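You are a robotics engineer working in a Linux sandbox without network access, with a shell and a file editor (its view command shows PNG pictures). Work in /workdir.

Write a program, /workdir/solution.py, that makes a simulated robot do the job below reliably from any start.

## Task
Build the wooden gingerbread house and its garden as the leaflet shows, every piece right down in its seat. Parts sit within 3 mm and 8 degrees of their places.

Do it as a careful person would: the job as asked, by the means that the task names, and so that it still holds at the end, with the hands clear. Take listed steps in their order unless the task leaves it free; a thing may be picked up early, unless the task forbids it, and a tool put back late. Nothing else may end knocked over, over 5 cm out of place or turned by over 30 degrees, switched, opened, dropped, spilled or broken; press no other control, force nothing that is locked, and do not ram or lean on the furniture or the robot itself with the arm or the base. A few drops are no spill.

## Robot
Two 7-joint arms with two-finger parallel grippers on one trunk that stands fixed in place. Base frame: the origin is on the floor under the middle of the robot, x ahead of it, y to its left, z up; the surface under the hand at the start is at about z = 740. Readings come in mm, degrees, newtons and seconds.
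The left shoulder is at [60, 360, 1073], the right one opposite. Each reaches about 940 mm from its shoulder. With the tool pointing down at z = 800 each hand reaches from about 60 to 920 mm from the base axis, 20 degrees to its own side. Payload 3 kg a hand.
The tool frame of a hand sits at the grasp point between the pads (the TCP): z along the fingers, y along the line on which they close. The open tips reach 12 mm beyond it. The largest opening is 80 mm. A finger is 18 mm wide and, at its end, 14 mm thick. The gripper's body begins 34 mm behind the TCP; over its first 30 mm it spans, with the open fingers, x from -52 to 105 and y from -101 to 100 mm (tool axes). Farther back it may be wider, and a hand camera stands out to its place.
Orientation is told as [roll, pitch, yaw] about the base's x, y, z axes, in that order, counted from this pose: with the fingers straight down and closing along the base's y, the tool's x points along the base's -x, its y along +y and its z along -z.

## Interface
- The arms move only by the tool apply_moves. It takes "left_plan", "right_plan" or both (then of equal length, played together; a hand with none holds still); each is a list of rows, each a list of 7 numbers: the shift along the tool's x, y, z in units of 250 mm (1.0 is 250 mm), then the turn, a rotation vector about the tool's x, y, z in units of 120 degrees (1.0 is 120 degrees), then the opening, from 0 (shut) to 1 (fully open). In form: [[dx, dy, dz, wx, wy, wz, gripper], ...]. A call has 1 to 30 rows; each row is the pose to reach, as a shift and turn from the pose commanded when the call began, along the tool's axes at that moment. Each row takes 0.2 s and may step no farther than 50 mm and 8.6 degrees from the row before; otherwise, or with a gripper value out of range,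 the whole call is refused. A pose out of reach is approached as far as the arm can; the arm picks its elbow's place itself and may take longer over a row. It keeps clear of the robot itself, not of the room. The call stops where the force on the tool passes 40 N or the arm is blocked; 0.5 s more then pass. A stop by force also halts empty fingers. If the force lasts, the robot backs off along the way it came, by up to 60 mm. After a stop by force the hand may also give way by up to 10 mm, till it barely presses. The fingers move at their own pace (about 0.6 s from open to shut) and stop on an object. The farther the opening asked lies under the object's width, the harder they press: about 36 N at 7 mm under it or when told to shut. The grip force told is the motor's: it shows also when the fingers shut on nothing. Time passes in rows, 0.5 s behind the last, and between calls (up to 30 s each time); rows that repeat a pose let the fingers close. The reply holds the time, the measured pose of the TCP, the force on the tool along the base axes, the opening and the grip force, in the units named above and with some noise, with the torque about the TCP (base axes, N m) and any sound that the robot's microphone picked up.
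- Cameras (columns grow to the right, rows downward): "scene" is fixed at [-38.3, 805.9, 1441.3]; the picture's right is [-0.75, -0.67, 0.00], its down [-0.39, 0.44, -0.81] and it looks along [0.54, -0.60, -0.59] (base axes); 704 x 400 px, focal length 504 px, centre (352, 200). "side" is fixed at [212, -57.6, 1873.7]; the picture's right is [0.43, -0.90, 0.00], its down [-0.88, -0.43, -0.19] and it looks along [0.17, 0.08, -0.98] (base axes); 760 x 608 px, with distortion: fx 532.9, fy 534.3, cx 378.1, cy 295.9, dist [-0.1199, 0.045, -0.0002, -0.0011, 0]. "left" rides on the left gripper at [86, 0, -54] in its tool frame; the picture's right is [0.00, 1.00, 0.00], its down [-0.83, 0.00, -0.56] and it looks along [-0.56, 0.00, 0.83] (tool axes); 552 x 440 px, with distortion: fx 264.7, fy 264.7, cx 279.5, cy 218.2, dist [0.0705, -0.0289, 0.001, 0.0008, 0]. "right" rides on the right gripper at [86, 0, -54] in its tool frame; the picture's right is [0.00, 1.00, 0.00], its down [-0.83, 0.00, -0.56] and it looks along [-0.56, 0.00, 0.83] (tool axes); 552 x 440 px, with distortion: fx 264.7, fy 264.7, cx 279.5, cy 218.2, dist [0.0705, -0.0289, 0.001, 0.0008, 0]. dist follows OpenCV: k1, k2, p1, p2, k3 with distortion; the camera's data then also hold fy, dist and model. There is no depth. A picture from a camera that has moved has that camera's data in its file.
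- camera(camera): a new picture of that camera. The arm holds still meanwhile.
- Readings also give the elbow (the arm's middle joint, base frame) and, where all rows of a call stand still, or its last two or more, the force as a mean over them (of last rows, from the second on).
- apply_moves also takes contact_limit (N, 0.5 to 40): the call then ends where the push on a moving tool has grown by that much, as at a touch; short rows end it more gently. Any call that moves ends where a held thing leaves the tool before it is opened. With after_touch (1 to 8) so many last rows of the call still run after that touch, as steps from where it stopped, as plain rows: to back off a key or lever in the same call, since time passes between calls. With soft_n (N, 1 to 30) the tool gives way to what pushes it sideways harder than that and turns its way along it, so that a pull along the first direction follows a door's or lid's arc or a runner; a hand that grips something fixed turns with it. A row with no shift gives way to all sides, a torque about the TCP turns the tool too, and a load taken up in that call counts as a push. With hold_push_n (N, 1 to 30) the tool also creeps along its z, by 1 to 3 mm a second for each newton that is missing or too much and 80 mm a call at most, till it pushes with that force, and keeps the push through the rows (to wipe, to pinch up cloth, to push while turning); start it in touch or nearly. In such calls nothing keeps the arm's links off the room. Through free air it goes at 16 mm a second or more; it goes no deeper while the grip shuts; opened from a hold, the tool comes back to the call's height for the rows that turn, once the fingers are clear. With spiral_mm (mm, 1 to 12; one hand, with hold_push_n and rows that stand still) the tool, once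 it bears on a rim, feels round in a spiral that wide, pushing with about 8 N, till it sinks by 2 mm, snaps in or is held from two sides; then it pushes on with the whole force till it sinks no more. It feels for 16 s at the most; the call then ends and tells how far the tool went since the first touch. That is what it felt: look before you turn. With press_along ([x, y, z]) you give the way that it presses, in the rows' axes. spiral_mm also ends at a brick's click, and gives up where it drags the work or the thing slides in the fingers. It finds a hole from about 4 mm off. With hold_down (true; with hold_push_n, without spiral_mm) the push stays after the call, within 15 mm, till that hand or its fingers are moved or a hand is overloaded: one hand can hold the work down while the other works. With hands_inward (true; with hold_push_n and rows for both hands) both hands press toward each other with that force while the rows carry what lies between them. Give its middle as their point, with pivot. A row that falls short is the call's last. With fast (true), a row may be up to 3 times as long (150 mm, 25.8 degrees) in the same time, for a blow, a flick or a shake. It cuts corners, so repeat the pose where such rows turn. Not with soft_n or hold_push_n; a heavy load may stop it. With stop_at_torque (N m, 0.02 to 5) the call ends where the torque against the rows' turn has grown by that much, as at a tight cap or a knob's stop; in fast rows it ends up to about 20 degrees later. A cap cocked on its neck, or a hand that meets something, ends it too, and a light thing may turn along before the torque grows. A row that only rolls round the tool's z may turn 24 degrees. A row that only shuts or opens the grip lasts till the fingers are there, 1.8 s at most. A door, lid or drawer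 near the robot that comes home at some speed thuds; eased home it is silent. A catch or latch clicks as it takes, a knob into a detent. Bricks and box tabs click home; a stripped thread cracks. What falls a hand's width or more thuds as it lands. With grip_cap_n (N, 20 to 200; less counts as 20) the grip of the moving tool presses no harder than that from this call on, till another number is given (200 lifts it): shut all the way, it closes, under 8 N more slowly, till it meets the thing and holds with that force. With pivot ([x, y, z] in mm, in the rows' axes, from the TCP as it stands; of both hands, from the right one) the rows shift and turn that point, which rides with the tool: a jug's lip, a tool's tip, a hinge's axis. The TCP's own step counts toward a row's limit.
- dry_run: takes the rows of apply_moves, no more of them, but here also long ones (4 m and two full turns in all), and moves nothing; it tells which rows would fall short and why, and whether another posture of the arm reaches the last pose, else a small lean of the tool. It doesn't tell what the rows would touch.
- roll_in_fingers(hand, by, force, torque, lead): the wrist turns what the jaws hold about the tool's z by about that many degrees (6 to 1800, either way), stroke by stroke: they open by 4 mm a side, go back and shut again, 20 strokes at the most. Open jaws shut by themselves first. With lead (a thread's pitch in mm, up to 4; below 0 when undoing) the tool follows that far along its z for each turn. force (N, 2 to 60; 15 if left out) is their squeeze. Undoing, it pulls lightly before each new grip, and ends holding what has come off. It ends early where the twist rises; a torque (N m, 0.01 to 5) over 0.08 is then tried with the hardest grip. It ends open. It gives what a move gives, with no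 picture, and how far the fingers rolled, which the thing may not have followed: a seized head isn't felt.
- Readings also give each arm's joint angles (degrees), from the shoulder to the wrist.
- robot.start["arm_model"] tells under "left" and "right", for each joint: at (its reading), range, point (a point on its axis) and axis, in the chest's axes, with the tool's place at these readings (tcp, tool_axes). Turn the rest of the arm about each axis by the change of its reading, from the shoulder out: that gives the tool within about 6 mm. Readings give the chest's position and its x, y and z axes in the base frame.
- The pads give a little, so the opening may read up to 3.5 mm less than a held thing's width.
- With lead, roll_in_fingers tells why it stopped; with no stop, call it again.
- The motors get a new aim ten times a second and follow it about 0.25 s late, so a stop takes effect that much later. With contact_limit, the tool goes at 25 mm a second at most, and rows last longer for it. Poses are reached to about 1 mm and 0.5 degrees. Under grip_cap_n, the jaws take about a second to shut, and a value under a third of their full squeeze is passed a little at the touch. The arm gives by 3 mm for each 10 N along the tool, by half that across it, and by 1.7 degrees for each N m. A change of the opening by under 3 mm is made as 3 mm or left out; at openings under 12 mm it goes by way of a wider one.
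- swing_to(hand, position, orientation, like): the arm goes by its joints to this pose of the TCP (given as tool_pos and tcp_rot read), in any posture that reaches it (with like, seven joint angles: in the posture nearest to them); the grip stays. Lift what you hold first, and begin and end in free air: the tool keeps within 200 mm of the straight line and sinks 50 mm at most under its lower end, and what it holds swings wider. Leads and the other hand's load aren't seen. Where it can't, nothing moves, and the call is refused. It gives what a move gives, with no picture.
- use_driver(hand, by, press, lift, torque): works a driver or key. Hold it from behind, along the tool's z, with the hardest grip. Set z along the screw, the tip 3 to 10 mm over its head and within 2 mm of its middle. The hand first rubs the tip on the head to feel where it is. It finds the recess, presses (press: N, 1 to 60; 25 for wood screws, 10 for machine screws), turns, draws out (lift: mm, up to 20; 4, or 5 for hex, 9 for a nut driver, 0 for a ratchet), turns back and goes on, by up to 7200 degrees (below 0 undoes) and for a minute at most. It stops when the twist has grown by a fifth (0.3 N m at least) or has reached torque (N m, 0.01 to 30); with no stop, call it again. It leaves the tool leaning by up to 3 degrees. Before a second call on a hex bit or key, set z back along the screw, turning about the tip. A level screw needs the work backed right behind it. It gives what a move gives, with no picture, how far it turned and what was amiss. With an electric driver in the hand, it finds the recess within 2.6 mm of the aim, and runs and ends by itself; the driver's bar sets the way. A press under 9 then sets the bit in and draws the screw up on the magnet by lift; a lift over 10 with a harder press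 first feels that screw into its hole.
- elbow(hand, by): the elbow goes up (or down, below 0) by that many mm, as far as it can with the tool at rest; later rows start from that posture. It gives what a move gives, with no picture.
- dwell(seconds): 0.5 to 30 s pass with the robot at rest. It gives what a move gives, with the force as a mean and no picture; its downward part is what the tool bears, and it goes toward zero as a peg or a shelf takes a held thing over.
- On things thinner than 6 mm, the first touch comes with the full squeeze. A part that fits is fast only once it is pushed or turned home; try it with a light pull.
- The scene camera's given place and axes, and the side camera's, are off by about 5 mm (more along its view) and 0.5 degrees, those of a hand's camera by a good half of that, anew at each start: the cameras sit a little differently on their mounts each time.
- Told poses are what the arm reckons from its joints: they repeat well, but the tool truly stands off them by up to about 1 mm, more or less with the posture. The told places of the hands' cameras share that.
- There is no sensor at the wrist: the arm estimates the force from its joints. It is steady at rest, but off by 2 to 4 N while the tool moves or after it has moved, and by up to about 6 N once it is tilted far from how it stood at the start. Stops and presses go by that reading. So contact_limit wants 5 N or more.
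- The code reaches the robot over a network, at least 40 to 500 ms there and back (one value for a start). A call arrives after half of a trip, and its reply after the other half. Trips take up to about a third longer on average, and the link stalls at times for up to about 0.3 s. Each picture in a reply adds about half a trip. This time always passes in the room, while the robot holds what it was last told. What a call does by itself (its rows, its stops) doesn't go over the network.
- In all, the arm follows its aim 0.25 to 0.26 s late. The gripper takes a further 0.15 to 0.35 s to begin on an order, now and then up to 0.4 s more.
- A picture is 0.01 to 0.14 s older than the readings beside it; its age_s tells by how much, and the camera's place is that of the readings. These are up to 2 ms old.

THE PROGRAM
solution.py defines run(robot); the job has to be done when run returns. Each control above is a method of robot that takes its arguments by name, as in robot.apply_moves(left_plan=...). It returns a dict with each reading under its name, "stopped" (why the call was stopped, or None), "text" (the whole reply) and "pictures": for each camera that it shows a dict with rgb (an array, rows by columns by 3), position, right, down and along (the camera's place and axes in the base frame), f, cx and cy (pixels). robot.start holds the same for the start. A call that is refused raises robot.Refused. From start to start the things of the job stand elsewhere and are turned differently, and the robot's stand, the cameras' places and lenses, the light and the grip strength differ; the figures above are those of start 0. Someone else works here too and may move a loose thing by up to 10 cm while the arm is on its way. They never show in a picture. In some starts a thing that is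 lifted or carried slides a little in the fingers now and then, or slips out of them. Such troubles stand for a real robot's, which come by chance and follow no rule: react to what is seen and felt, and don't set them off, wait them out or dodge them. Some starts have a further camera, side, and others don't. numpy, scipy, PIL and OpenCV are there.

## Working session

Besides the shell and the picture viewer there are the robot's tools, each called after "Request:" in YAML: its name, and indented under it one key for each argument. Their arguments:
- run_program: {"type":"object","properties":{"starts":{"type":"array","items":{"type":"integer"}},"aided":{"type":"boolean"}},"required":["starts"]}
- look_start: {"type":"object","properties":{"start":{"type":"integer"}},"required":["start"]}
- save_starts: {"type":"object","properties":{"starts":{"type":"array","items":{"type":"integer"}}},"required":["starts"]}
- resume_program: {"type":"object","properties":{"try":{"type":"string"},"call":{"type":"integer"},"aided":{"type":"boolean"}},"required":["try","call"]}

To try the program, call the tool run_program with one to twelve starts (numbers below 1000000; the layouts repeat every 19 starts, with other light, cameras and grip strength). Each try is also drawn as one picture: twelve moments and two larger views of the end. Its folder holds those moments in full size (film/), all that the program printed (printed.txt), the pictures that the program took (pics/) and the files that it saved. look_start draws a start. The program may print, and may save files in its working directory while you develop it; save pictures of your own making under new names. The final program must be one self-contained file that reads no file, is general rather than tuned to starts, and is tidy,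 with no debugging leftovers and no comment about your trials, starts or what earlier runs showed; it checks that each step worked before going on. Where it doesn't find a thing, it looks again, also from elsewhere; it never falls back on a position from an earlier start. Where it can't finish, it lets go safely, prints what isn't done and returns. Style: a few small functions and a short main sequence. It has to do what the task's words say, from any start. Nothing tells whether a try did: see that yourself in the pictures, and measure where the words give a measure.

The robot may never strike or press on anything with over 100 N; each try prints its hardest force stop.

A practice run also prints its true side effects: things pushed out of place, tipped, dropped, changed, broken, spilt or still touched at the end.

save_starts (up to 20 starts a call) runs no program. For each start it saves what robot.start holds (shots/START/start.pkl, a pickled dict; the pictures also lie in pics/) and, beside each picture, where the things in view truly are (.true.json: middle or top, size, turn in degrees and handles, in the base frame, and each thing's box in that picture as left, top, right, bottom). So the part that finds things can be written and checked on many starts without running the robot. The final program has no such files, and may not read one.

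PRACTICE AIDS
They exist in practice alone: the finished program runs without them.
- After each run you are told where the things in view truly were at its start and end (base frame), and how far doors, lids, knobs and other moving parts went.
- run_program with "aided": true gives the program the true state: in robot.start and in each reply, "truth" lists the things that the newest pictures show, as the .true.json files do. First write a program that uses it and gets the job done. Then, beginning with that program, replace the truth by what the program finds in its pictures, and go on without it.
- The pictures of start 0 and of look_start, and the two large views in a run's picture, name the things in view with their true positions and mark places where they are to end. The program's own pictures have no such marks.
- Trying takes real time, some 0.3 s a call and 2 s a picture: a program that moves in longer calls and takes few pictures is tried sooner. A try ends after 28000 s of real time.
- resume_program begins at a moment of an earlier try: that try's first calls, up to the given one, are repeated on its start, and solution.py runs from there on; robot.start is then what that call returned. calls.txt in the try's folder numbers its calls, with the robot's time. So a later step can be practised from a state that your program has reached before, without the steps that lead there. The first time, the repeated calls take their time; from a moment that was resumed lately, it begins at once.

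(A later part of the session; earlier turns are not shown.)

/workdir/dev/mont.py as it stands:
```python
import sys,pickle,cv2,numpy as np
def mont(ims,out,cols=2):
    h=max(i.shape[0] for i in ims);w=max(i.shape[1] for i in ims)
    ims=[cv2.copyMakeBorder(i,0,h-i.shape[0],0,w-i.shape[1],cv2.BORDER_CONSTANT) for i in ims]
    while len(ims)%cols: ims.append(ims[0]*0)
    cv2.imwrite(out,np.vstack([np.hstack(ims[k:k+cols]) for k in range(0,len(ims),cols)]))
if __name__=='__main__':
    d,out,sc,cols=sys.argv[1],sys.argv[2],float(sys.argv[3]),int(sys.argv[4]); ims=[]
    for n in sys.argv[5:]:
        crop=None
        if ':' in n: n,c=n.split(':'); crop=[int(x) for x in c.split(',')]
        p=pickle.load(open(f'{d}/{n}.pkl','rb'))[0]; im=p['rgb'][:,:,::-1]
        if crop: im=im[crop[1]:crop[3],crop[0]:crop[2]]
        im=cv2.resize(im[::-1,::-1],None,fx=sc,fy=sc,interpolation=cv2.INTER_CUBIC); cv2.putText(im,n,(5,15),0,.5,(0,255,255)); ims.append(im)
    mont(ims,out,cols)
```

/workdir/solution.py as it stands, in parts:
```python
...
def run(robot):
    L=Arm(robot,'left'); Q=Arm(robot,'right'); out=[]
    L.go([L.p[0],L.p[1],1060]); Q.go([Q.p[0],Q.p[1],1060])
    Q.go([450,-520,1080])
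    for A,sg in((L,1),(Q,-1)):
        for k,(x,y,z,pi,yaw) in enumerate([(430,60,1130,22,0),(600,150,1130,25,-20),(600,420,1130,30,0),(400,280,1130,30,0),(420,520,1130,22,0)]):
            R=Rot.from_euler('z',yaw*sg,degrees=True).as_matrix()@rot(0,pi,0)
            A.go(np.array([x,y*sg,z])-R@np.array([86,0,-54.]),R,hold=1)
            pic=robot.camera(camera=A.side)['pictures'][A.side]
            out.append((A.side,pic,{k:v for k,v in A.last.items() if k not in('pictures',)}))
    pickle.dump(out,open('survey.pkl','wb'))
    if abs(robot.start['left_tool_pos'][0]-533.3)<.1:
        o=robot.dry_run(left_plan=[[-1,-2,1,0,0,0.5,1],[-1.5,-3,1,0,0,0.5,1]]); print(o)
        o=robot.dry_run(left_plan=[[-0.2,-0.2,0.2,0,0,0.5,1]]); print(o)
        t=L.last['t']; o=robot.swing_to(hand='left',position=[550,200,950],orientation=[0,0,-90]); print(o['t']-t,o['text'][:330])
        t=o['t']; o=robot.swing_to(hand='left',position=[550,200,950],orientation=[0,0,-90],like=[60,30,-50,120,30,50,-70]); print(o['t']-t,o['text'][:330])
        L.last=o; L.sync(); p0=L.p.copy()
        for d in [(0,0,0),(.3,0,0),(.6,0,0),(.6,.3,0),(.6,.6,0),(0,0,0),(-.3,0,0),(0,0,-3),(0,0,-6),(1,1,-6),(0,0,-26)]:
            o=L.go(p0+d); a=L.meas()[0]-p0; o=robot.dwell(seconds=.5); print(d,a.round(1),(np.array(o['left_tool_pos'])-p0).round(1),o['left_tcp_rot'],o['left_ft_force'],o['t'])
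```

```bash
cd /workdir/dev
cat > p1_geo.py <<'EOF'
"""Builds the wooden gingerbread house and its garden in the leaflet's order.

Lengths are in mm and angles in degrees; poses are 4 x 4 matrices in the base frame unless named otherwise.
"""
import itertools

import cv2
import numpy as np
from scipy.spatial import ConvexHull
from scipy.spatial.transform import Rotation

X, Y, Z = np.eye(3)


class Trouble(Exception):
    """A step did not work out."""


# ---------------------------------------------------------------- poses and solids

def pose(position=(0, 0, 0), rotation=None):
    result = np.eye(4)
    result[:3, 3] = position
    if rotation is not None:
        result[:3, :3] = rotation
    return result


def shift(x=0.0, y=0.0, z=0.0):
    return pose((x, y, z))


def turn(axis, degrees):
    return pose(rotation=cv2.Rodrigues(np.radians(degrees) * np.asarray(axis, float))[0])


def inverse(frame):
    return pose(-frame[:3, :3].T @ frame[:3, 3], frame[:3, :3].T)


def apply(frame, points):
    return points @ frame[:3, :3].T + frame[:3, 3]


def twist(frame):
    """The shift and the rotation vector of a pose."""
    return np.r_[frame[:3, 3], Rotation.from_matrix(frame[:3, :3]).as_rotvec(degrees=True)]


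def untwist(six):
    return shift(*six[:3]) @ turn(six[3:], 1)


def unit(vectors):
    return vectors / (np.linalg.norm(vectors, axis=-1, keepdims=True) + 1e-12)


def dot(a, b):
    return np.einsum('...i,...i->...', a, b)


def box(xs, ys, zs):
    return np.array(list(itertools.product(*[(-s, s) if np.isscalar(s) else s for s in (xs, ys, zs)])), float)


def slab(outline, half=3.0):
    """A plate with this outline in x and z."""
    return np.array([(x, y, z) for x, z in outline for y in (-half, half)], float)


def circle(x, y, radius, corners=24):
    angles = np.arange(corners) * 2 * np.pi / corners
    return np.c_[x + radius * np.cos(angles), y + radius * np.sin(angles)]


def rectangle(x, y, half_x, half_y):
    return np.array([(-1, -1), (1, -1), (1, 1), (-1, 1)]) * (half_x, half_y) + (x, y)


def lathe(profile):
    return np.array([(*point, z) for radius, z in profile for point in circle(0, 0, radius)])


def dome(radius, foot, top):
    return lathe([(radius, foot)] + [(radius * np.cos(a), top - radius + radius * np.sin(a))
                                     for a in np.radians([0, 18, 36, 54, 72, 86])])


def peg(half_x, half_y, length, chamfer=1.0):
    return np.r_[box(half_x, half_y, (chamfer - length, 0)), box(half_x - chamfer, half_y - chamfer, (-length, 0))]


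class Solids:
    """A union of convex bodies, each given by its corners."""

    def __init__(self, bodies):
        self.hulls = [ConvexHull(corners) for corners in bodies]
        planes = [np.unique(hull.equations.round(5) + 0.0, axis=0) for hull in self.hulls]
        self.planes = np.concatenate(planes)
        self.first = np.cumsum([0] + [len(p) for p in planes[:-1]])
        self.corners = np.concatenate([hull.points[hull.vertices] for hull in self.hulls])
        self.middle = (self.corners.min(0) + self.corners.max(0)) / 2
        self.radius = np.linalg.norm(self.corners - self.middle, axis=1).max()

    def distances(self, points):
        """Each point's distance from each body, below zero inside."""
        return np.maximum.reduceat(points @ self.planes[:, :3].T + self.planes[:, 3], self.first, axis=1)

    def hide(self, eye, points, margin=-0.15):
        """Tells which points these bodies, grown by the margin, hide from the eye."""
        rays = points - eye
        share = np.clip(dot(self.middle - eye, rays) / dot(rays, rays), 0, 1)
        near = np.linalg.norm(eye + rays * share[:, None] - self.middle, axis=1) < self.radius + 3
        rate = rays[near] @ self.planes[:, :3].T + 1e-9
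        cross = -(self.planes[:, :3] @ eye + self.planes[:, 3] - margin) / rate
        enter = np.maximum.reduceat(np.where(rate < 0, cross, 0), self.first, axis=1)
        leave = np.minimum.reduceat(np.where(rate > 0, cross, 1), self.first, axis=1)
        near[near] = (enter < np.minimum(leave, 1)).any(1)
        return near


class Shape(Solids):
    """Coloured bodies and the marks on them, with points spread over their faces and edges.

    A mark is (frame, outline, sign): an anticlockwise outline in that frame's x-y plane, with
    sign 1 where its inside is the lighter and -1 where it is the darker.
    """

    def __init__(self, bodies, marks=(), step=2.0):
        super().__init__([corners for _, corners in bodies])
        self.step = step
        faces = [self._face_points(k, colour) for k, (colour, _) in enumerate(bodies)]
        self.points, self.normals, self.colours = map(np.concatenate, zip(*faces))
        edges = [self._edge_points(k) for k in range(len(bodies))] + [self._mark_points(*mark) for mark in marks]
        self.edges, self.tangents, self.left, self.right, self.signs = map(np.concatenate, zip(*edges))
        self.cloud = np.r_[self.corners, self.edges[self.signs == 0], self.points]
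        self.cloud = self.cloud[np.unique(np.round(self.cloud / 1.5), axis=0, return_index=True)[1]]

    def _others(self, k, points):
        return np.delete(self.distances(points), k, axis=1).min(1, initial=9)

    def _face_points(self, k, colour):
        hull, random = self.hulls[k], np.random.default_rng(k)
        triangles = hull.points[hull.simplices]
        areas = np.linalg.norm(np.cross(triangles[:, 1] - triangles[:, 0], triangles[:, 2] - triangles[:, 0]), axis=1)
        faces = random.choice(len(areas), int(hull.area / (2 * self.step) ** 2) + 1, p=areas / areas.sum())
        points = np.einsum('nk,nki->ni', random.dirichlet([1, 1, 1], len(faces)), triangles[faces])
        normals = hull.equations[faces, :3]
        keep = self._others(k, points + 0.1 * normals) > 0
        return points[keep], normals[keep], np.full(keep.sum(), colour)

    def _along(self, a, b):
        count = max(1, round(np.linalg.norm(b - a) / self.step))
        return [(a + (b - a) * (i + 0.5) / count, unit(b - a)) for i in range(count)]

    def _edge_points(self, k):
        hull, rows = self.hulls[k], []
        for face, (corners, neighbours) in enumerate(zip(hull.simplices, hull.neighbors)):
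            for opposite, other in enumerate(neighbours):
                left, right = hull.equations[[face, other], :3]
                if other > face and left @ right < 0.9999:
                    rows += [(*sample, left, right) for sample in self._along(*hull.points[np.delete(corners, opposite)])]
        points, tangents, left, right = map(np.array, zip(*rows))
        keep = self._others(k, points) > -0.05
        for face, other in ((left, right), (right, left)):
            beyond = points + 0.3 * unit(other - face * dot(face, other)[:, None])
            keep &= (self._others(k, beyond - 0.1 * face) > 0) | (self._others(k, beyond + 0.1 * face) < 0)
        return points[keep], tangents[keep], left[keep], right[keep], np.zeros(keep.sum())

    def _mark_points(self, frame, outline, sign):
        corners = apply(frame, np.c_[outline, np.zeros(len(outline))])
        rows = [sample for a, b in zip(corners, np.roll(corners, -1, 0)) for sample in self._along(a, b)]
        points, tangents = map(np.array, zip(*rows))
        normals = np.tile(frame[:3, 2], (len(points), 1))
        return points, tangents, normals, normals, np.full(len(points), float(sign))


EOF
cat > p2_models.py <<'EOF'
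# ---------------------------------------------------------------- the kit

TABLE_Z = 740.0
DECK = 18.0                     # thickness of the base board, the tray and the rack
SLOPE = 35.0                    # of the roof
BLUE, WHITE, WOOD, BROWN, RED, PINK, GREEN, YELLOW = range(8)
HALF_TURNS = [turn(Z, a) for a in (0, 180)]
QUARTER_TURNS = [turn(Z, a) for a in (0, 90, 180, 270)]
FACES = [turn(Z, a) @ shift(y=-3) @ turn(X, 90) for a in (0, 180)]


def mirrored(corners):
    return [corners, corners * (-1, 1, 1)]


def post_shape():
    column = np.r_[box((3.4, 10), (3.4, 10), (0, 68.5)), box((4.9, 10), (4.9, 10), (0, 70))]
    return Shape([(WHITE, box(5, 5, (0, 70))), (WHITE, peg(6, 6, 12))]
                 + [(WHITE, apply(quarter, column)) for quarter in QUARTER_TURNS])


def wall_shape():
    plate = slab([(-37.5, 0), (37.5, 0), (39.5, 2), (39.5, 86), (-39.5, 86), (-39.5, 2)])
    dots = [circle(x, z, 2.4, 8) for x in np.arange(-4, 5) * 7.0 for z in (7.5, 77.5)]
    return Shape([(BROWN, plate)], [(face, mark, 1) for face in FACES for mark in dots + [rectangle(0, 44, 19.8, 17.4)]])


def gable_shape():
    bodies = [slab([(-47.5, 0), (47.5, 0), (49.5, 2), (49.5, 72), (-49.5, 72), (-49.5, 2)]), box(7.4, 3, (72, 119.5))]
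    bodies += mirrored(slab([(7.4, 72), (86.6, 72), (7.4, 127.5)]))
    bodies += mirrored(slab([(77.5, 72), (90, 72), (90, 79.5), (82.1, 85), (77.5, 78.4)]))
    dots = [circle(side * (14.1 + 7.05 * k), 117.5 - 4.93 * k, 2.4, 8) for k in range(9) for side in (-1, 1)]
    dots += [circle(0, 84.5, 12.2), circle(-30, 30, 4, 12), circle(30, 30, 4, 12)]
    return Shape([(BROWN, body) for body in bodies], [(face, mark, 1) for face in FACES for mark in dots])


def beam_shape():
    keel = np.r_[box(7, 41.5, (-3, 0)), box(7, 39.5, (-6, 0))]
    return Shape([(WHITE, box(7, 60, (0, 20))), (WHITE, keel)], [(shift(z=20), rectangle(0, 0, 3.85, 3.85), -1)])


def roof_shape():
    keel = np.r_[box(30, 41.5, (-3, 0)), box(30, 39.5, (-6, 0))]
    rings = [(shift(z=6), circle(x, y, radius, 16), sign) for x in np.arange(-31.5, 32, 21) for y in range(-50, 51, 20)
             for radius, sign in ((9.5, 1), (8.1, -1))]
    return Shape([(BROWN, box(42, 60, (0, 6))), (BROWN, keel), (RED, dome(9, 6, 26))], rings, 2.5)


def chimney_shape():
    return Shape([(RED, box(10, 10, (0, 28))), (WHITE, box(12, 12, (28, 35))), (WHITE, peg(3.5, 3.5, 11))], step=1.5)


def lollipop_shape():
    disc = apply(shift(z=63) @ turn(X, 90), lathe([(17, -5), (17, 5)]))
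    return Shape([(PINK, disc), (WHITE, box(3.5, 3.5, (0, 47))), (WHITE, peg(3.5, 3.5, 12))], step=1.5)


def gumdrop_shape():
    return Shape([(GREEN, dome(9, 0, 20.3)), (WOOD, lathe([(3, -12), (4, -11), (4, 0)]))], step=1.5)


def fence_shape():
    pickets = [slab([(x - 5.5, 16), (x + 5.5, 16), (x + 5.5, 28), (x, 34), (x - 5.5, 28)]) for x in (-22.5, -7.5, 7.5, 22.5)]
    return Shape([(RED, body) for body in [box(28, 3, (0, 16)), peg(20, 3, 12)] + pickets], step=1.5)


def deck_shape(colour, outline, holes):
    plate = np.array([(*point, z) for point in outline for z in (-DECK, 0)])
    return Shape([(colour, plate)], [(pose(), hole, -1) for hole in holes], 3.0)


HOLES = {'post': rectangle(0, 0, 6.35, 6.35), 'lollipop': rectangle(0, 0, 3.85, 3.85),
         'chimney': rectangle(0, 0, 3.85, 3.85), 'gumdrop': circle(0, 0, 4.35, 12), 'fence': rectangle(0, 0, 20.35, 3.35),
         'wall': rectangle(0, 0, 39.85, 3.35), 'gable': rectangle(0, 0, 49.85, 3.35)}
ROOF_SEAT = shift(7.4, 0, 127.5) @ turn(Y, SLOPE) @ shift(x=43.2)
SEATS = {      # on the base board, in the leaflet's order; the garden lies toward -y
    'post': [shift(x, y) for y in (80, -10) for x in (-55, 55)],
    'wall': [shift(x, 35) @ turn(Z, 90) for x in (-55, 55)],
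    'gable': [shift(0, y) for y in (80, -10)],
    'beam': [shift(0, 35, 119.5)],
    'roof': [shift(0, 35) @ half @ ROOF_SEAT for half in HALF_TURNS],
    'chimney': [shift(0, 35, 139.5)],
    'lollipop': [shift(x, -45) for x in (-106, 106)],
    'gumdrop': [shift(x, y) for y in (-47, -83) for x in (-27, 27)],
    'fence': [shift(x, -87) for x in (-88, 88)]}
TRAY_SEATS = {'post': [shift(x, 35) for x in (-90, -30, 30, 90)], 'lollipop': [shift(x, 105) for x in (-50, 50)],
              'fence': [shift(x, -35) for x in (-80, 80)], 'chimney': [shift(0, -35)],
              'gumdrop': [shift(x, -105) for x in (-90, -30, 30, 90)]}
RACK_SEATS = {'wall': [shift(0, y) for y in (-75, -25)], 'gable': [shift(0, y) for y in (25, 75)]}


def holes(seats, kinds):
    return [HOLES[kind] + seat[:2, 3] for kind in kinds for seat in seats[kind]]


def board_shape():
    outline = np.concatenate([circle(x, y, 12) for x, y in rectangle(0, 0, 118, 93)])
    return deck_shape(WHITE, outline, holes(SEATS, ('post', 'lollipop', 'gumdrop', 'fence')))


def leaflet_shape():
    return Shape([(WHITE, apply(turn(X, 60), box(215, (0, 297), (-1, 0))))], step=6.0)


SHAPES = {'post': post_shape(), 'wall': wall_shape(), 'gable': gable_shape(), 'beam': beam_shape(), 'roof': roof_shape(),
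          'chimney': chimney_shape(), 'lollipop': lollipop_shape(), 'gumdrop': gumdrop_shape(), 'fence': fence_shape(),
          'board': board_shape(), 'leaflet': leaflet_shape(),
          'tray': deck_shape(WOOD, rectangle(0, 0, 120, 135), holes(TRAY_SEATS, TRAY_SEATS)),
          'rack': deck_shape(WOOD, rectangle(0, 0, 62, 100), holes(RACK_SEATS, RACK_SEATS))}


# ---------------------------------------------------------------- the hand

MOUNT = shift(86, 0, -54) @ turn(Y, -34.2) @ turn(Z, 90)        # the hand's camera in the tool frame, as told
FINGER = Solids([box(9.3, (0, 14), (-7, 12)), np.r_[box(9.5, (8, 14), (-7, 0)), box(11, (12, 26), (-36, -22))]])
PALM = Solids([np.r_[box(22, 101, (-40, -34)), box(32, 104, (-112, -70))], box((-53, -28), 17, (-84, -43)),
               slab([(73, -60), (92, -46), (110, -70), (90, -86)], 15), slab([(28, -86), (80, -68), (84, -78), (30, -99)], 7),
               lathe([(46, -100), (46, -295)]), box(35, 92, (-152, -100))])


def finger_frames(width):
    return [half @ shift(y=width / 2) for half in HALF_TURNS]


EOF
cat > p3_vision.py <<'EOF'
# ---------------------------------------------------------------- pictures

class View:
    """A picture of a hand's camera, with the pose and the opening of that hand."""

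    def __init__(self, picture, mount, width):
        self.rgb = picture['rgb']
        self.image = cv2.GaussianBlur(self.rgb.astype(np.float32), (0, 0), 0.7)
        self.focal = np.array([picture['f'], picture.get('fy', picture['f'])])
        self.centre = np.array([picture['cx'], picture['cy']])
        self.distortion = np.array(picture.get('dist', np.zeros(5)))
        axes = Rotation.from_matrix(np.c_[picture['right'], picture['down'], picture['along']]).as_matrix()
        self.tool = pose(picture['position'], axes) @ inverse(MOUNT)
        self.mount, self.width = mount, width

    @property
    def camera(self):
        return self.tool @ self.mount

    def project(self, points):
        """Pixels of points in the camera's frame."""
        depth = np.maximum(points[..., 2], 1e-3)
        x, y = np.clip(points[..., 0] / depth, -1.6, 1.6), np.clip(points[..., 1] / depth, -1.6, 1.6)
        k1, k2, p1, p2, k3 = self.distortion
        r2 = x * x + y * y
        radial = 1 + r2 * (k1 + r2 * (k2 + r2 * k3))
        bent = np.stack([x * radial + 2 * p1 * x * y + p2 * (r2 + 2 * x * x),
                         y * radial + 2 * p2 * x * y + p1 * (r2 + 2 * y * y)], -1)
        return (bent * self.focal + self.centre).astype(np.float32)

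    def framed(self, pixels, border=4):
        return ((pixels > border) & (pixels < np.array(self.rgb.shape[1::-1]) - 1 - border)).all(-1)

    def shows(self, points, others=(), fingers=True):
        """Tells which points of the camera's frame lie in the picture, clear of the hand and of other things."""
        seen = self.framed(self.project(points))
        hand = [(FINGER, self.tool @ frame) for frame in finger_frames(self.width)] + [(PALM_FACE, self.tool)]
        for solids, frame, margin in [(*o, 0.7) for o in hand * fingers] + [(*o, -0.15) for o in others]:
            to_local = inverse(frame) @ self.camera
            seen[seen] = ~solids.hide(to_local[:3, 3], apply(to_local, points[seen]), margin)
        return seen


PALM_FACE = Solids([box(22, 101, (-40, -34))])


def visible_edges(shape, frame, view, others=(), fingers=True):
    """Numbers of the shape's edge points that should show in the view."""
    eye = (inverse(frame) @ view.camera)[:3, 3]
    rays = unit(shape.edges - eye)
    left, right = dot(shape.left, rays), dot(shape.right, rays)
    sharp = (dot(shape.left, shape.right) < 0.85) | (shape.signs != 0)
    facing = np.minimum(left, right) < np.where(shape.signs != 0, -0.25, 0)
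    index = np.flatnonzero(np.where(sharp, facing & (np.abs(dot(shape.tangents, rays)) < 0.97), left * right < 0))
    points = apply(inverse(view.camera) @ frame, shape.edges[index])
    return index[view.shows(points, [(shape, frame), *others], fingers)]


def match_edges(shape, frame, view, index, reach):
    """Looks across each edge point for the picture's edge, up to reach pixels away.

    Gives the points and their cross directions in the shape's frame, the mm to a pixel,
    the offsets found in pixels and a weight for each.
    """
    to_camera = inverse(view.camera) @ frame
    points, sums = shape.edges[index], shape.left[index] + shape.right[index]
    rays = unit(points - inverse(to_camera)[:3, 3])
    smooth = (dot(shape.left, shape.right)[index] >= 0.85) & (shape.signs[index] == 0)
    across = unit(np.where(smooth[:, None], sums - rays * dot(sums, rays)[:, None], np.cross(rays, shape.tangents[index])))
    seen = apply(to_camera, points)
    pixels = view.project(seen)
    stride = view.project(seen + 0.2 * across @ to_camera[:3, :3].T) - pixels
    scale = 0.2 / (np.linalg.norm(stride, axis=1) + 1e-9)
    offsets = np.arange(-reach - 1, reach + 1.1, 0.5, dtype=np.float32)
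    maps = pixels[:, None] + unit(stride)[:, None] * offsets[:, None]
    profile = cv2.remap(view.image, maps.astype(np.float32), None, cv2.INTER_CUBIC, borderMode=cv2.BORDER_REPLICATE)
    change = profile[:, 2:] - profile[:, :-2]
    slope = np.linalg.norm(change, axis=2)
    before, peak, after = slope[:, :-2], slope[:, 1:-1], slope[:, 2:]
    allowed = (peak >= before) & (peak > after) & (shape.signs[index, None] * change[:, 1:-1].sum(2) <= 0)
    strength = peak ** 2 / (peak ** 2 + 8.0 ** 2) * allowed
    best = np.argmax(strength * peak ** 0.25 * np.exp(-(offsets[2:-2] / reach) ** 2), axis=1)
    at = np.arange(len(best)), best
    fraction = (after[at] - before[at]) / (2 * (2 * peak[at] - before[at] - after[at]) + 1e-6)
    return points, across, scale, offsets[2:-2][best] + 0.5 * np.clip(fraction, -1, 1), strength[at]


def edge_equations(shape, frame, view, index, reach):
    """Weighted linear equations for the twist, in the shape's frame, that lays its edges on the picture's."""
    points, across, scale, offsets, strength = match_edges(shape, frame, view, index, reach)
    noise = 0.3 + 0.25 * reach
    weight = np.sqrt(strength / (1 + (offsets / (0.35 * reach)) ** 2) ** 2 * np.minimum(1, shape.step / scale / 3)) / noise
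    rows = np.c_[across, np.radians(np.cross(points, across))] / scale[:, None]
    return rows * weight[:, None], offsets * weight, strength * (np.abs(offsets) < 1.2)


def adjoint(frame):
    """Turns a twist told in this frame into the same twist told in the outer one."""
    rotation = frame[:3, :3]
    return np.block([[rotation, np.radians(np.cross(frame[:3, 3], rotation.T).T)], [np.zeros((3, 3)), rotation]])


def fit(shape, guess, views, spread, axes=None, others=(), reaches=(6, 4, 3, 2, 1.5, 1.5), start=None):
    """Fits a shape's pose to the edges in the views.

    The pose may differ from the guess by about spread: three shifts and three turns, told in the frame
    axes. Gives the pose and the share of the shape's edges that were found.
    """
    axes = pose(apply(guess, shape.middle)) if axes is None else axes
    six = np.zeros(6) if start is None else twist(inverse(axes) @ start @ inverse(guess) @ axes)
    for turn_number, reach in enumerate(reaches):
        frame = axes @ untwist(six) @ inverse(axes) @ guess
        if turn_number % 2 == 0:
            indices = [visible_edges(shape, frame, view, others) for view in views]
        parts = [edge_equations(shape, frame, view, index, reach) for view, index in zip(views, indices) if len(index) > 3]
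        if not parts:
            return guess, 0.0
        rows, values, found = map(np.concatenate, zip(*parts))
        rows = rows @ adjoint(inverse(frame) @ axes @ shift(*six[:3]))
        prior = 1 / np.square(spread)
        six = six + np.linalg.solve(rows.T @ rows + np.diag(prior), rows.T @ values - prior * six)
    return axes @ untwist(six) @ inverse(axes) @ guess, found.sum() / (len(found) + 8)


EOF
cat > dbg.py <<'EOF'
import pickle,json,sys,time,os
for f in ('p1_geo','p2_models','p3_vision','p4_arm','p5_plan','p6_task'):
    if os.path.exists(f'/workdir/dev/{f}.py'): exec(compile(open(f'/workdir/dev/{f}.py').read(),f'/workdir/dev/{f}.py','exec'))
from mont import mont
np.set_printoptions(precision=2,suppress=True,linewidth=170)
def load(run,n): return pickle.load(open(f'/workdir/runs/{run}/{n}.pkl','rb'))
def truth(i): return json.load(open(f'/workdir/shots/{i%19}/pics/000_scene.true.json'))['things']
def overlay(view,items,sc=3,crop=True,others=(),fingers=True,pad=25):
    im=cv2.resize(view.rgb[:,:,::-1],None,fx=sc,fy=sc,interpolation=cv2.INTER_CUBIC); allp=[]
    for shape,T in items:
        idx=visible_edges(shape,T,view,others,fingers)
        if not len(idx): continue
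        px=view.project(apply(inverse(view.camera)@T,shape.edges[idx])); allp.append(px)
        _,_,_,off,st=match_edges(shape,T,view,idx,1.5)
        for p,o,s in zip(px,off,st):
            cv2.circle(im,(int((p[0]+.5)*sc*8-4),int((p[1]+.5)*sc*8-4)),9 if sc>1.5 else 4,(0,255,0) if abs(o)<1 and s>.4 else (255,0,255),-1,cv2.LINE_AA,3)
    if crop and allp:
        a=np.concatenate(allp); lo=(np.maximum(a.min(0)-pad,0)*sc).astype(int); hi=((a.max(0)+pad)*sc).astype(int); im=im[lo[1]:hi[1],lo[0]:hi[0]]
    return np.ascontiguousarray(im[::-1,::-1])
def fitin(im,w,h):
    s=min(w/im.shape[1],h/im.shape[0],1); return cv2.resize(im,None,fx=s,fy=s,interpolation=cv2.INTER_AREA)
EOF
python3 - <<'EOF'
import time;t=time.time()
from dbg import *
print(time.time()-t,{k:(len(s.edges),len(s.points),len(s.cloud),len(s.planes)) for k,s in SHAPES.items()})
Ms=[]
for i in (0,1,3,5):
  for side,p,o in load(f'005_start{i}','survey'):
    T=pose(o[side+'_tool_pos'],Rotation.from_euler('xyz',o[side+'_tcp_rot'],degrees=True).as_matrix()@np.diag([-1,1,-1.]))
    Ms.append(twist(inverse(T)@View(p,MOUNT,80).tool))
print(np.mean(Ms,0),np.std(Ms,0))
EOF
```

```text
0.4473295211791992 {'post': (668, 594, 1212, 48), 'wall': (782, 972, 1187, 8), 'gable': (1088, 1793, 2250, 38), 'beam': (378, 622, 900, 14), 'roof': (1770, 1024, 1935, 160), 'chimney': (412, 474, 669, 22), 'lollipop': (495, 501, 750, 42), 'gumdrop': (888, 190, 684, 196), 'fence': (528, 631, 927, 44), 'board': (980, 3486, 4180, 30), 'leaflet': (492, 1784, 2227, 6), 'tray': (916, 4111, 4633, 6), 'rack': (712, 1702, 2085, 6)}
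[ 0.42  0.07 -0.38  0.03  0.02 -0.01] [0.47 0.54 0.56 0.06 0.04 0.05]
```

```bash
cd /workdir/dev; python3 - <<'EOF'
from dbg import *
for i in (0,1,3):
  for sd in('left','right'):
    Ms=[]
    for side,p,o in load(f'005_start{i}','survey'):
      if side!=sd: continue
      T=pose(o[side+'_tool_pos'],Rotation.from_euler('xyz',o[side+'_tcp_rot'],degrees=True).as_matrix()@np.diag([-1,1,-1.]))
      Ms.append(twist(inverse(T)@View(p,MOUNT,80).tool))
    print(i,sd,np.mean(Ms,0),np.std(Ms,0))
    s=pickle.load(open(f'../shots/{i}/start.pkl','rb'));o=s;side=sd
    T=pose(o[side+'_tool_pos'],Rotation.from_euler('xyz',o[side+'_tcp_rot'],degrees=True).as_matrix()@np.diag([-1,1,-1.]))
    print('   start',twist(inverse(T)@View(s['pictures'][sd],MOUNT,80).tool))
EOF
```

```text
0 left [ 0.07  0.67  0.13 -0.03  0.02  0.05] [0.21 0.35 0.18 0.02 0.02 0.03]
   start [0.23 0.91 0.19 0.04 0.03 0.04]
0 right [ 0.83 -0.36 -0.64  0.01  0.03  0.01] [0.13 0.15 0.32 0.06 0.04 0.04]
   start [ 0.42 -0.4  -1.07 -0.01  0.02  0.04]
1 left [ 0.52 -0.5   0.34  0.09 -0.02 -0.02] [0.22 0.17 0.11 0.02 0.03 0.03]
   start [ 0.82 -0.19  0.13  0.08  0.02 -0.06]
1 right [ 0.18 -0.15 -1.28  0.13  0.01 -0.04] [0.23 0.22 0.27 0.03 0.02 0.02]
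   start [-0.13 -0.15 -0.84  0.12 -0.03 -0.07]
3 left [ 0.33  0.86  0.11 -0.02  0.   -0.06] [0.22 0.29 0.28 0.02 0.02 0.03]
   start [ 0.38  0.93  0.13 -0.01 -0.01 -0.02]
3 right [ 0.93 -0.45 -0.79 -0.    0.03 -0.06] [0.24 0.31 0.13 0.03 0.03 0.03]
   start [ 0.69 -0.41 -0.96 -0.06 -0.   -0.02]
```

```bash
cd /workdir/dev; cat >> dbg.py <<'EOF'
def reading(o,side): return pose(o[side+'_tool_pos'],Rotation.from_euler('xyz',o[side+'_tcp_rot'],degrees=True).as_matrix()@np.diag([-1,1,-1.]))
def tpose(t,z): return shift(t['centre'][0],t['centre'][1],z)@turn(Z,t['yaw'])
def true_decks(i):
    t=truth(i); B=tpose(t[0],758)
    c=np.mean([x['centre'] for x in t[1:5]],0); d=np.subtract(t[4]['centre'],t[1]['centre']); Tr=shift(c[0],c[1],758)@turn(Z,np.degrees(np.arctan2(d[1],d[0])))@shift(y=-35)
    c=np.mean([x['centre'] for x in t[5:9]],0); d=np.subtract(t[8]['centre'],t[5]['centre']); Rk=shift(c[0],c[1],758)@turn(Z,np.degrees(np.arctan2(d[1],d[0]))-90)
    return B,Tr,Rk
EOF
python3 - <<'EOF'
from dbg import *
ML=MOUNT@untwist([3.1,-1.6,-0.9,-0.22,-0.14,-0.19])
B,Tr,Rk=true_decks(0); t=truth(0)
V=lambda n,M=ML,run='003_start0',w=80:View(load(run,n)[0],M,w)
ims=[]
def go(name,kind,T,views,spread=(3,3,1,.3,.3,2),sc=3,show=0):
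    t0=time.time();F,s=fit(SHAPES[kind],T,views,spread); print(name,twist(inverse(T)@F),round(s,2),round(time.time()-t0,2)); ims.append(fitin(overlay(views[show],[(SHAPES[kind],F)],sc),780,520)); return F
go('board','board',B,[V('board0')],sc=2.5)
go('tray','tray',Tr,[V('tray0',MOUNT)],sc=2.3)
go('rack','rack',Rk,[V('wall0'),V('gable1'),V('gable3')],show=2,sc=2)
go('gable','gable',Rk@shift(0,25,-13),[V('gable0'),V('gable1'),V('gable2'),V('gable3')])
go('wall','wall',Rk@shift(0,-75,-13),[V('wall0'),V('gable0')])
go('roof','roof',tpose(t[10],746),[V('roof0'),V('roof1'),V('roof2')],show=2)
mont(ims,'../pics/a.png',2)
EOF
```

```text
board [-0.72  0.57 -0.42  0.11  0.02  0.06] 0.98 0.01
tray [ 0.21 -0.69 -4.78 -0.04 -0.07 -0.23] 0.75 0.01
rack [-1.24  1.13  0.94 -0.03 -0.32 -0.08] 0.54 0.02
gable [-0.81  1.17 -0.2   0.19 -0.05 -0.17] 0.76 0.03
wall [-0.5   1.6  -0.15  0.15 -0.04 -0.24] 0.68 0.01
roof [ 0.91  0.86 -0.17 -0.    0.27  0.14] 0.86 0.04
```

View /workdir/pics/a.png

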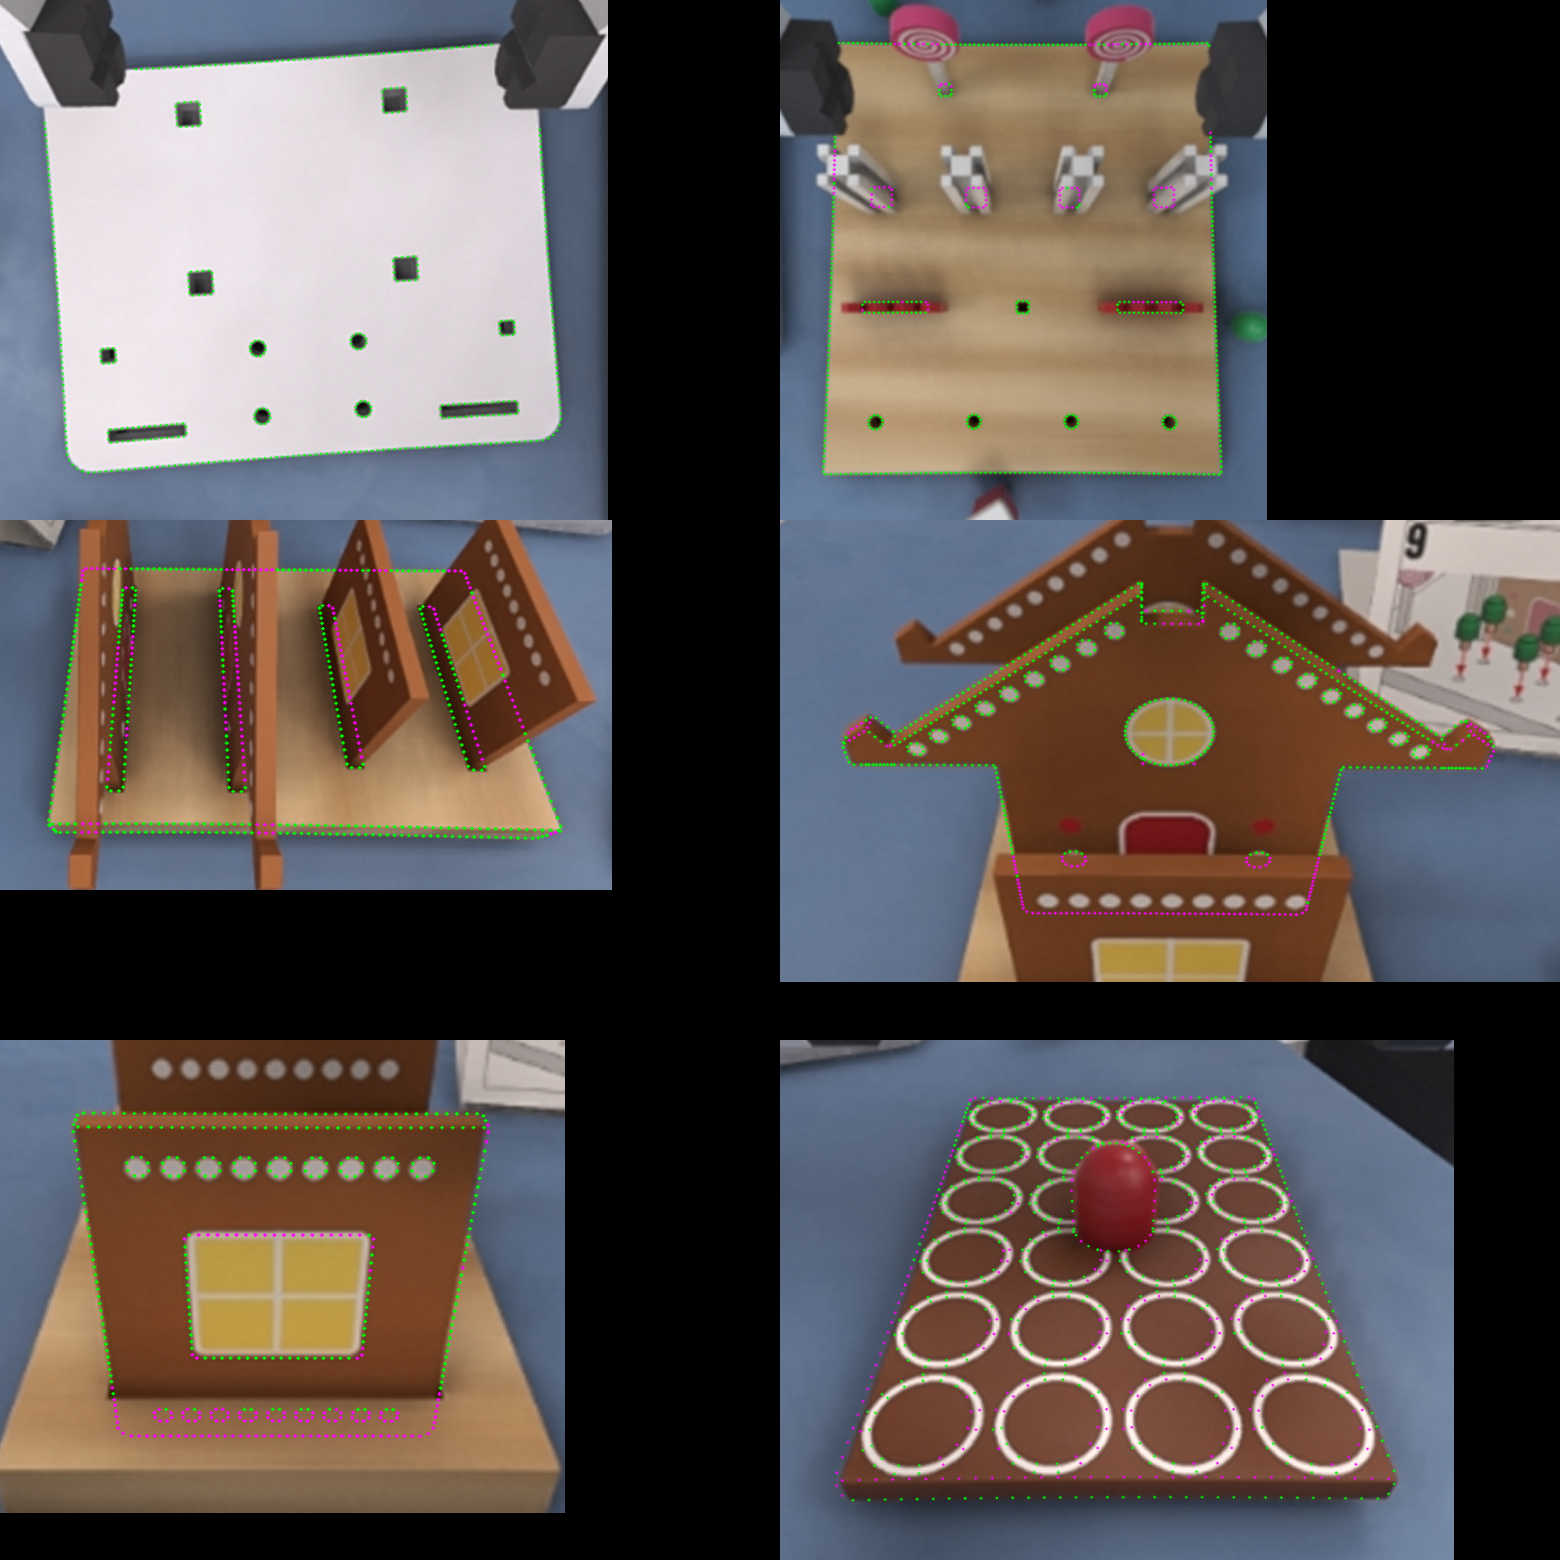

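```bash
cd /workdir/dev; cat > cal0.py <<'EOF'
from dbg import *
def pad_shape(x1=9,x0=-9,yo=9.6,z1=11.5,z0=-7,yf=14):
    return Shape([(WHITE,box((x0,x1),(1.5,yo),(z0,z1)))],step=1.0)
def calibrate(views, things, pad=None, kin=0.35):
    n=6*(1+len(things)+len(views)); x=np.zeros(n)
    spread=np.r_[[3,3,3,.4,.4,.4],[9,9,.4,.03,.03,3]*len(things),[kin,kin,kin,.04,.04,.04]*len(views)]
    tools=[v.tool for v in views]; base=MOUNT
    for reach in (8,6,4,3,2,1.5,1.5,1.5):
        H=np.diag(1/spread**2); g=-x/spread**2; six=x.reshape(-1,6); sc=[]
        frames=[f@untwist(s) for (_,f,_),s in zip(things,six[1:])]
        for k,v in enumerate(views):
            v.mount=untwist(six[0])@base; j=1+len(things)+k; v.tool=tools[k]@untwist(six[j])
            items=[(s,f,o,1+i) for i,((s,_,o),f) in enumerate(zip(things,frames))]
            if pad is not None and k<2: items+=[(pad,v.tool@f,(),None) for f in finger_frames(v.width)]
            for s,f,o,i in items:
                idx=visible_edges(s,f,v,o,i is not None) if i else padidx(s,f,v)
                if len(idx)<10: continue
                r,val,found=edge_equations(s,f,v,idx,reach if i else reach*2 if reach>2 else reach); J=np.zeros((len(r),n)); J[:,:6]=-r@adjoint(inverse(f)@v.tool); sc.append(found.mean())
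                if i: J[:,6*i:6*i+6]=r; J[:,6*j:6*j+6]=J[:,:6]
                H+=J.T@J; g+=J.T@val
        x+=np.linalg.solve(H,g)
    for v,t in zip(views,tools): v.tool=t
    return x.reshape(-1,6),np.sqrt(np.diag(np.linalg.inv(H)))[:6],np.mean(sc)
def tray_items(Tr): return [(SHAPES[k],Tr@s) for k in('post','lollipop','fence') for s in TRAY_SEATS[k]]
if __name__=='__main__':
  res={}
  for i in (0,1,3,5,8,14,16,17):
    B,Tr,Rk=true_decks(i)
    for sd in('left','right'):
      for mode in (0,1):
        vs=[]
        for side,p,o in load(f'005_start{i}','survey'):
            if side==sd:
                v=View(p,MOUNT,80); vs.append(v)
                if mode: v.tool=reading(o,side)
        x,sig,sc=calibrate(vs,[(SHAPES['board'],B,()),(SHAPES['tray'],Tr,tray_items(Tr))])
        print(i,sd,mode,x[0],'board',x[1,[0,1,2,5]],'kin',x[3:,:3].std().round(2),x[3:,3:].std().round(3),sc.round(2))
        if not mode: res[i,sd]=(x[0],vs)
  print(sig)
  pickle.dump({k:v[0] for k,v in res.items()},open('cal0.pkl','wb'))
  ims=[]
  for k in list(res)[:8]:
    x,vs=res[k]; v=vs[0]; s=pad_shape()
    ims.append(overlay(v,[(s,v.tool@finger_frames(80)[0])],sc=4,fingers=False,pad=12))
  mont(ims,'../pics/a.png',4)
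EOF
python3 cal0.py
```

```text
0 left 0 [ 1.09  2.5  -0.74  0.29 -0.12 -0.14] board [ 0.05  0.52 -0.08  0.16] kin 0.12 0.012 0.89
0 left 1 [ 0.31  1.88 -1.03  0.27 -0.12 -0.09] board [ 1.53  1.43 -0.07  0.14] kin 0.18 0.016 0.89
0 right 0 [ 2.62  1.88 -3.79  0.13 -0.01 -0.29] board [-0.35 -1.58 -0.06  0.17] kin 0.26 0.018 0.79
0 right 1 [ 3.62  0.83 -4.28  0.13  0.02 -0.27] board [ 0.26 -1.66 -0.07  0.14] kin 0.25 0.027 0.79
1 left 0 [ 2.46 -1.93 -5.28  0.03 -0.09  0.27] board [-0.26  0.1  -0.08  0.43] kin 0.18 0.019 0.72
1 left 1 [-3.58 -5.3  -5.92 -0.75 -0.45 -0.13] board [-7.81  0.69 -0.12  0.32] kin 0.63 0.06 0.59
1 right 0 [-1.54  0.8   1.52 -0.02  0.07  0.17] board [ 0.39  1.87 -0.07  0.25] kin 0.14 0.012 0.85
1 right 1 [-1.86  1.79  0.22  0.11  0.05  0.08] board [ 0.11  0.46 -0.01  0.3 ] kin 0.13 0.012 0.85
3 left 0 [-4.47 -0.56  4.6   0.26 -0.04  0.38] board [-2.35 -1.12  0.15  0.05] kin 0.09 0.008 0.82
3 left 1 [-4.06 -0.75  4.93  0.27 -0.07  0.29] board [-1.23 -1.1   0.15  0.07] kin 0.12 0.011 0.82
3 right 0 [-4.58 -0.5   8.92 -0.   -0.1  -0.19] board [-0.46 -0.58 -0.02  0.09] kin 0.11 0.02 0.89
3 right 1 [-4.2  -0.08  7.87  0.01 -0.07 -0.26] board [-1.31 -0.05 -0.06  0.11] kin 0.08 0.02 0.89
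5 left 0 [ 1.43 -0.61  3.29 -0.33  0.11 -0.33] board [ 0.58 -1.15 -0.08 -0.4 ] kin 0.12 0.007 0.9
5 left 1 [ 0.12  0.67  2.41 -0.33  0.15 -0.28] board [ 1.72 -0.17 -0.03 -0.45] kin 0.1 0.013 0.9
5 right 0 [ 3.72  2.63 -5.7   0.12 -0.29  0.18] board [-1.12  0.17 -0.14 -0.38] kin 0.21 0.015 0.85
5 right 1 [ 3.84  2.15 -6.31  0.12 -0.26  0.16] board [-0.91 -0.58 -0.14 -0.3 ] kin 0.14 0.011 0.85
8 left 0 [-1.23  0.08  2.54  0.47 -0.02 -0.07] board [-0.17 -1.64 -0.04 -0.03] kin 0.17 0.016 0.84
8 left 1 [-1.34 -0.43  2.25  0.33 -0.04 -0.12] board [ 0.09 -0.73 -0.07 -0.01] kin 0.16 0.019 0.84
8 right 0 [ 1.31  3.34 -1.96  0.21  0.37  0.04] board [-1.4  -0.55 -0.01 -0.1 ] kin 0.11 0.014 0.8
8 right 1 [ 1.52  2.69 -2.83  0.11  0.39 -0.03] board [-0.72 -1.15 -0.1  -0.05] kin 0.14 0.013 0.81
14 left 0 [ 1.16  5.95 -1.7  -0.04  0.03  0.19] board [ 2.39 -0.36  0.08 -0.62] kin 0.15 0.016 0.88
14 left 1 [ 2.18  5.26 -1.11 -0.18 -0.01  0.12] board [ 2.56 -0.71  0.08 -0.53] kin 0.17 0.018 0.89
14 right 0 [ 1.98  3.19 -3.98  0.12 -0.11  0.06] board [-0.51 -0.4  -0.13 -0.47] kin 0.1 0.011 0.9
14 right 1 [ 2.19  2.1  -5.01 -0.02 -0.17  0.09] board [-0.1  -0.83 -0.08 -0.45] kin 0.07 0.02 0.9
16 left 0 [-0.17 -0.97 -3.49 -0.18  0.01  0.21] board [ 0.58 -0.41 -0.07 -0.05] kin 0.19 0.022 0.86
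16 left 1 [ 0.18  0.14 -3.33 -0.09 -0.04  0.19] board [-0.98 -0.79 -0.05 -0.02] kin 0.23 0.026 0.85
16 right 0 [-6.47 -7.88  2.22 -1.32  0.49 -0.3 ] board [-2.29 -1.43  0.19 -0.2 ] kin 0.48 0.048 0.65
16 right 1 [-6.81 -6.68  1.4  -1.16  0.48 -0.3 ] board [-2.92 -1.09  0.12 -0.14] kin 0.5 0.046 0.64
17 left 0 [ 0.22  1.49 -5.35 -0.25  0.01 -0.35] board [-0.05 -0.63  0.07 -0.2 ] kin 0.2 0.026 0.89
17 left 1 [-0.18  0.96 -5.34 -0.26 -0.18 -0.31] board [-1.02  0.2   0.05 -0.23] kin 0.18 0.02 0.89
17 right 0 [ 0.27  1.69  1.99  0.11  0.26 -0.2 ] board [ 1.41 -0.77 -0.03 -0.19] kin 0.24 0.022 0.78
17 right 1 [ 0.09  1.48  0.31  0.17  0.11 -0.29] board [ 1.63 -1.01 -0.15 -0.08] kin 0.24 0.023 0.78
[1.07 1.26 0.61 0.04 0.05 0.06]
```

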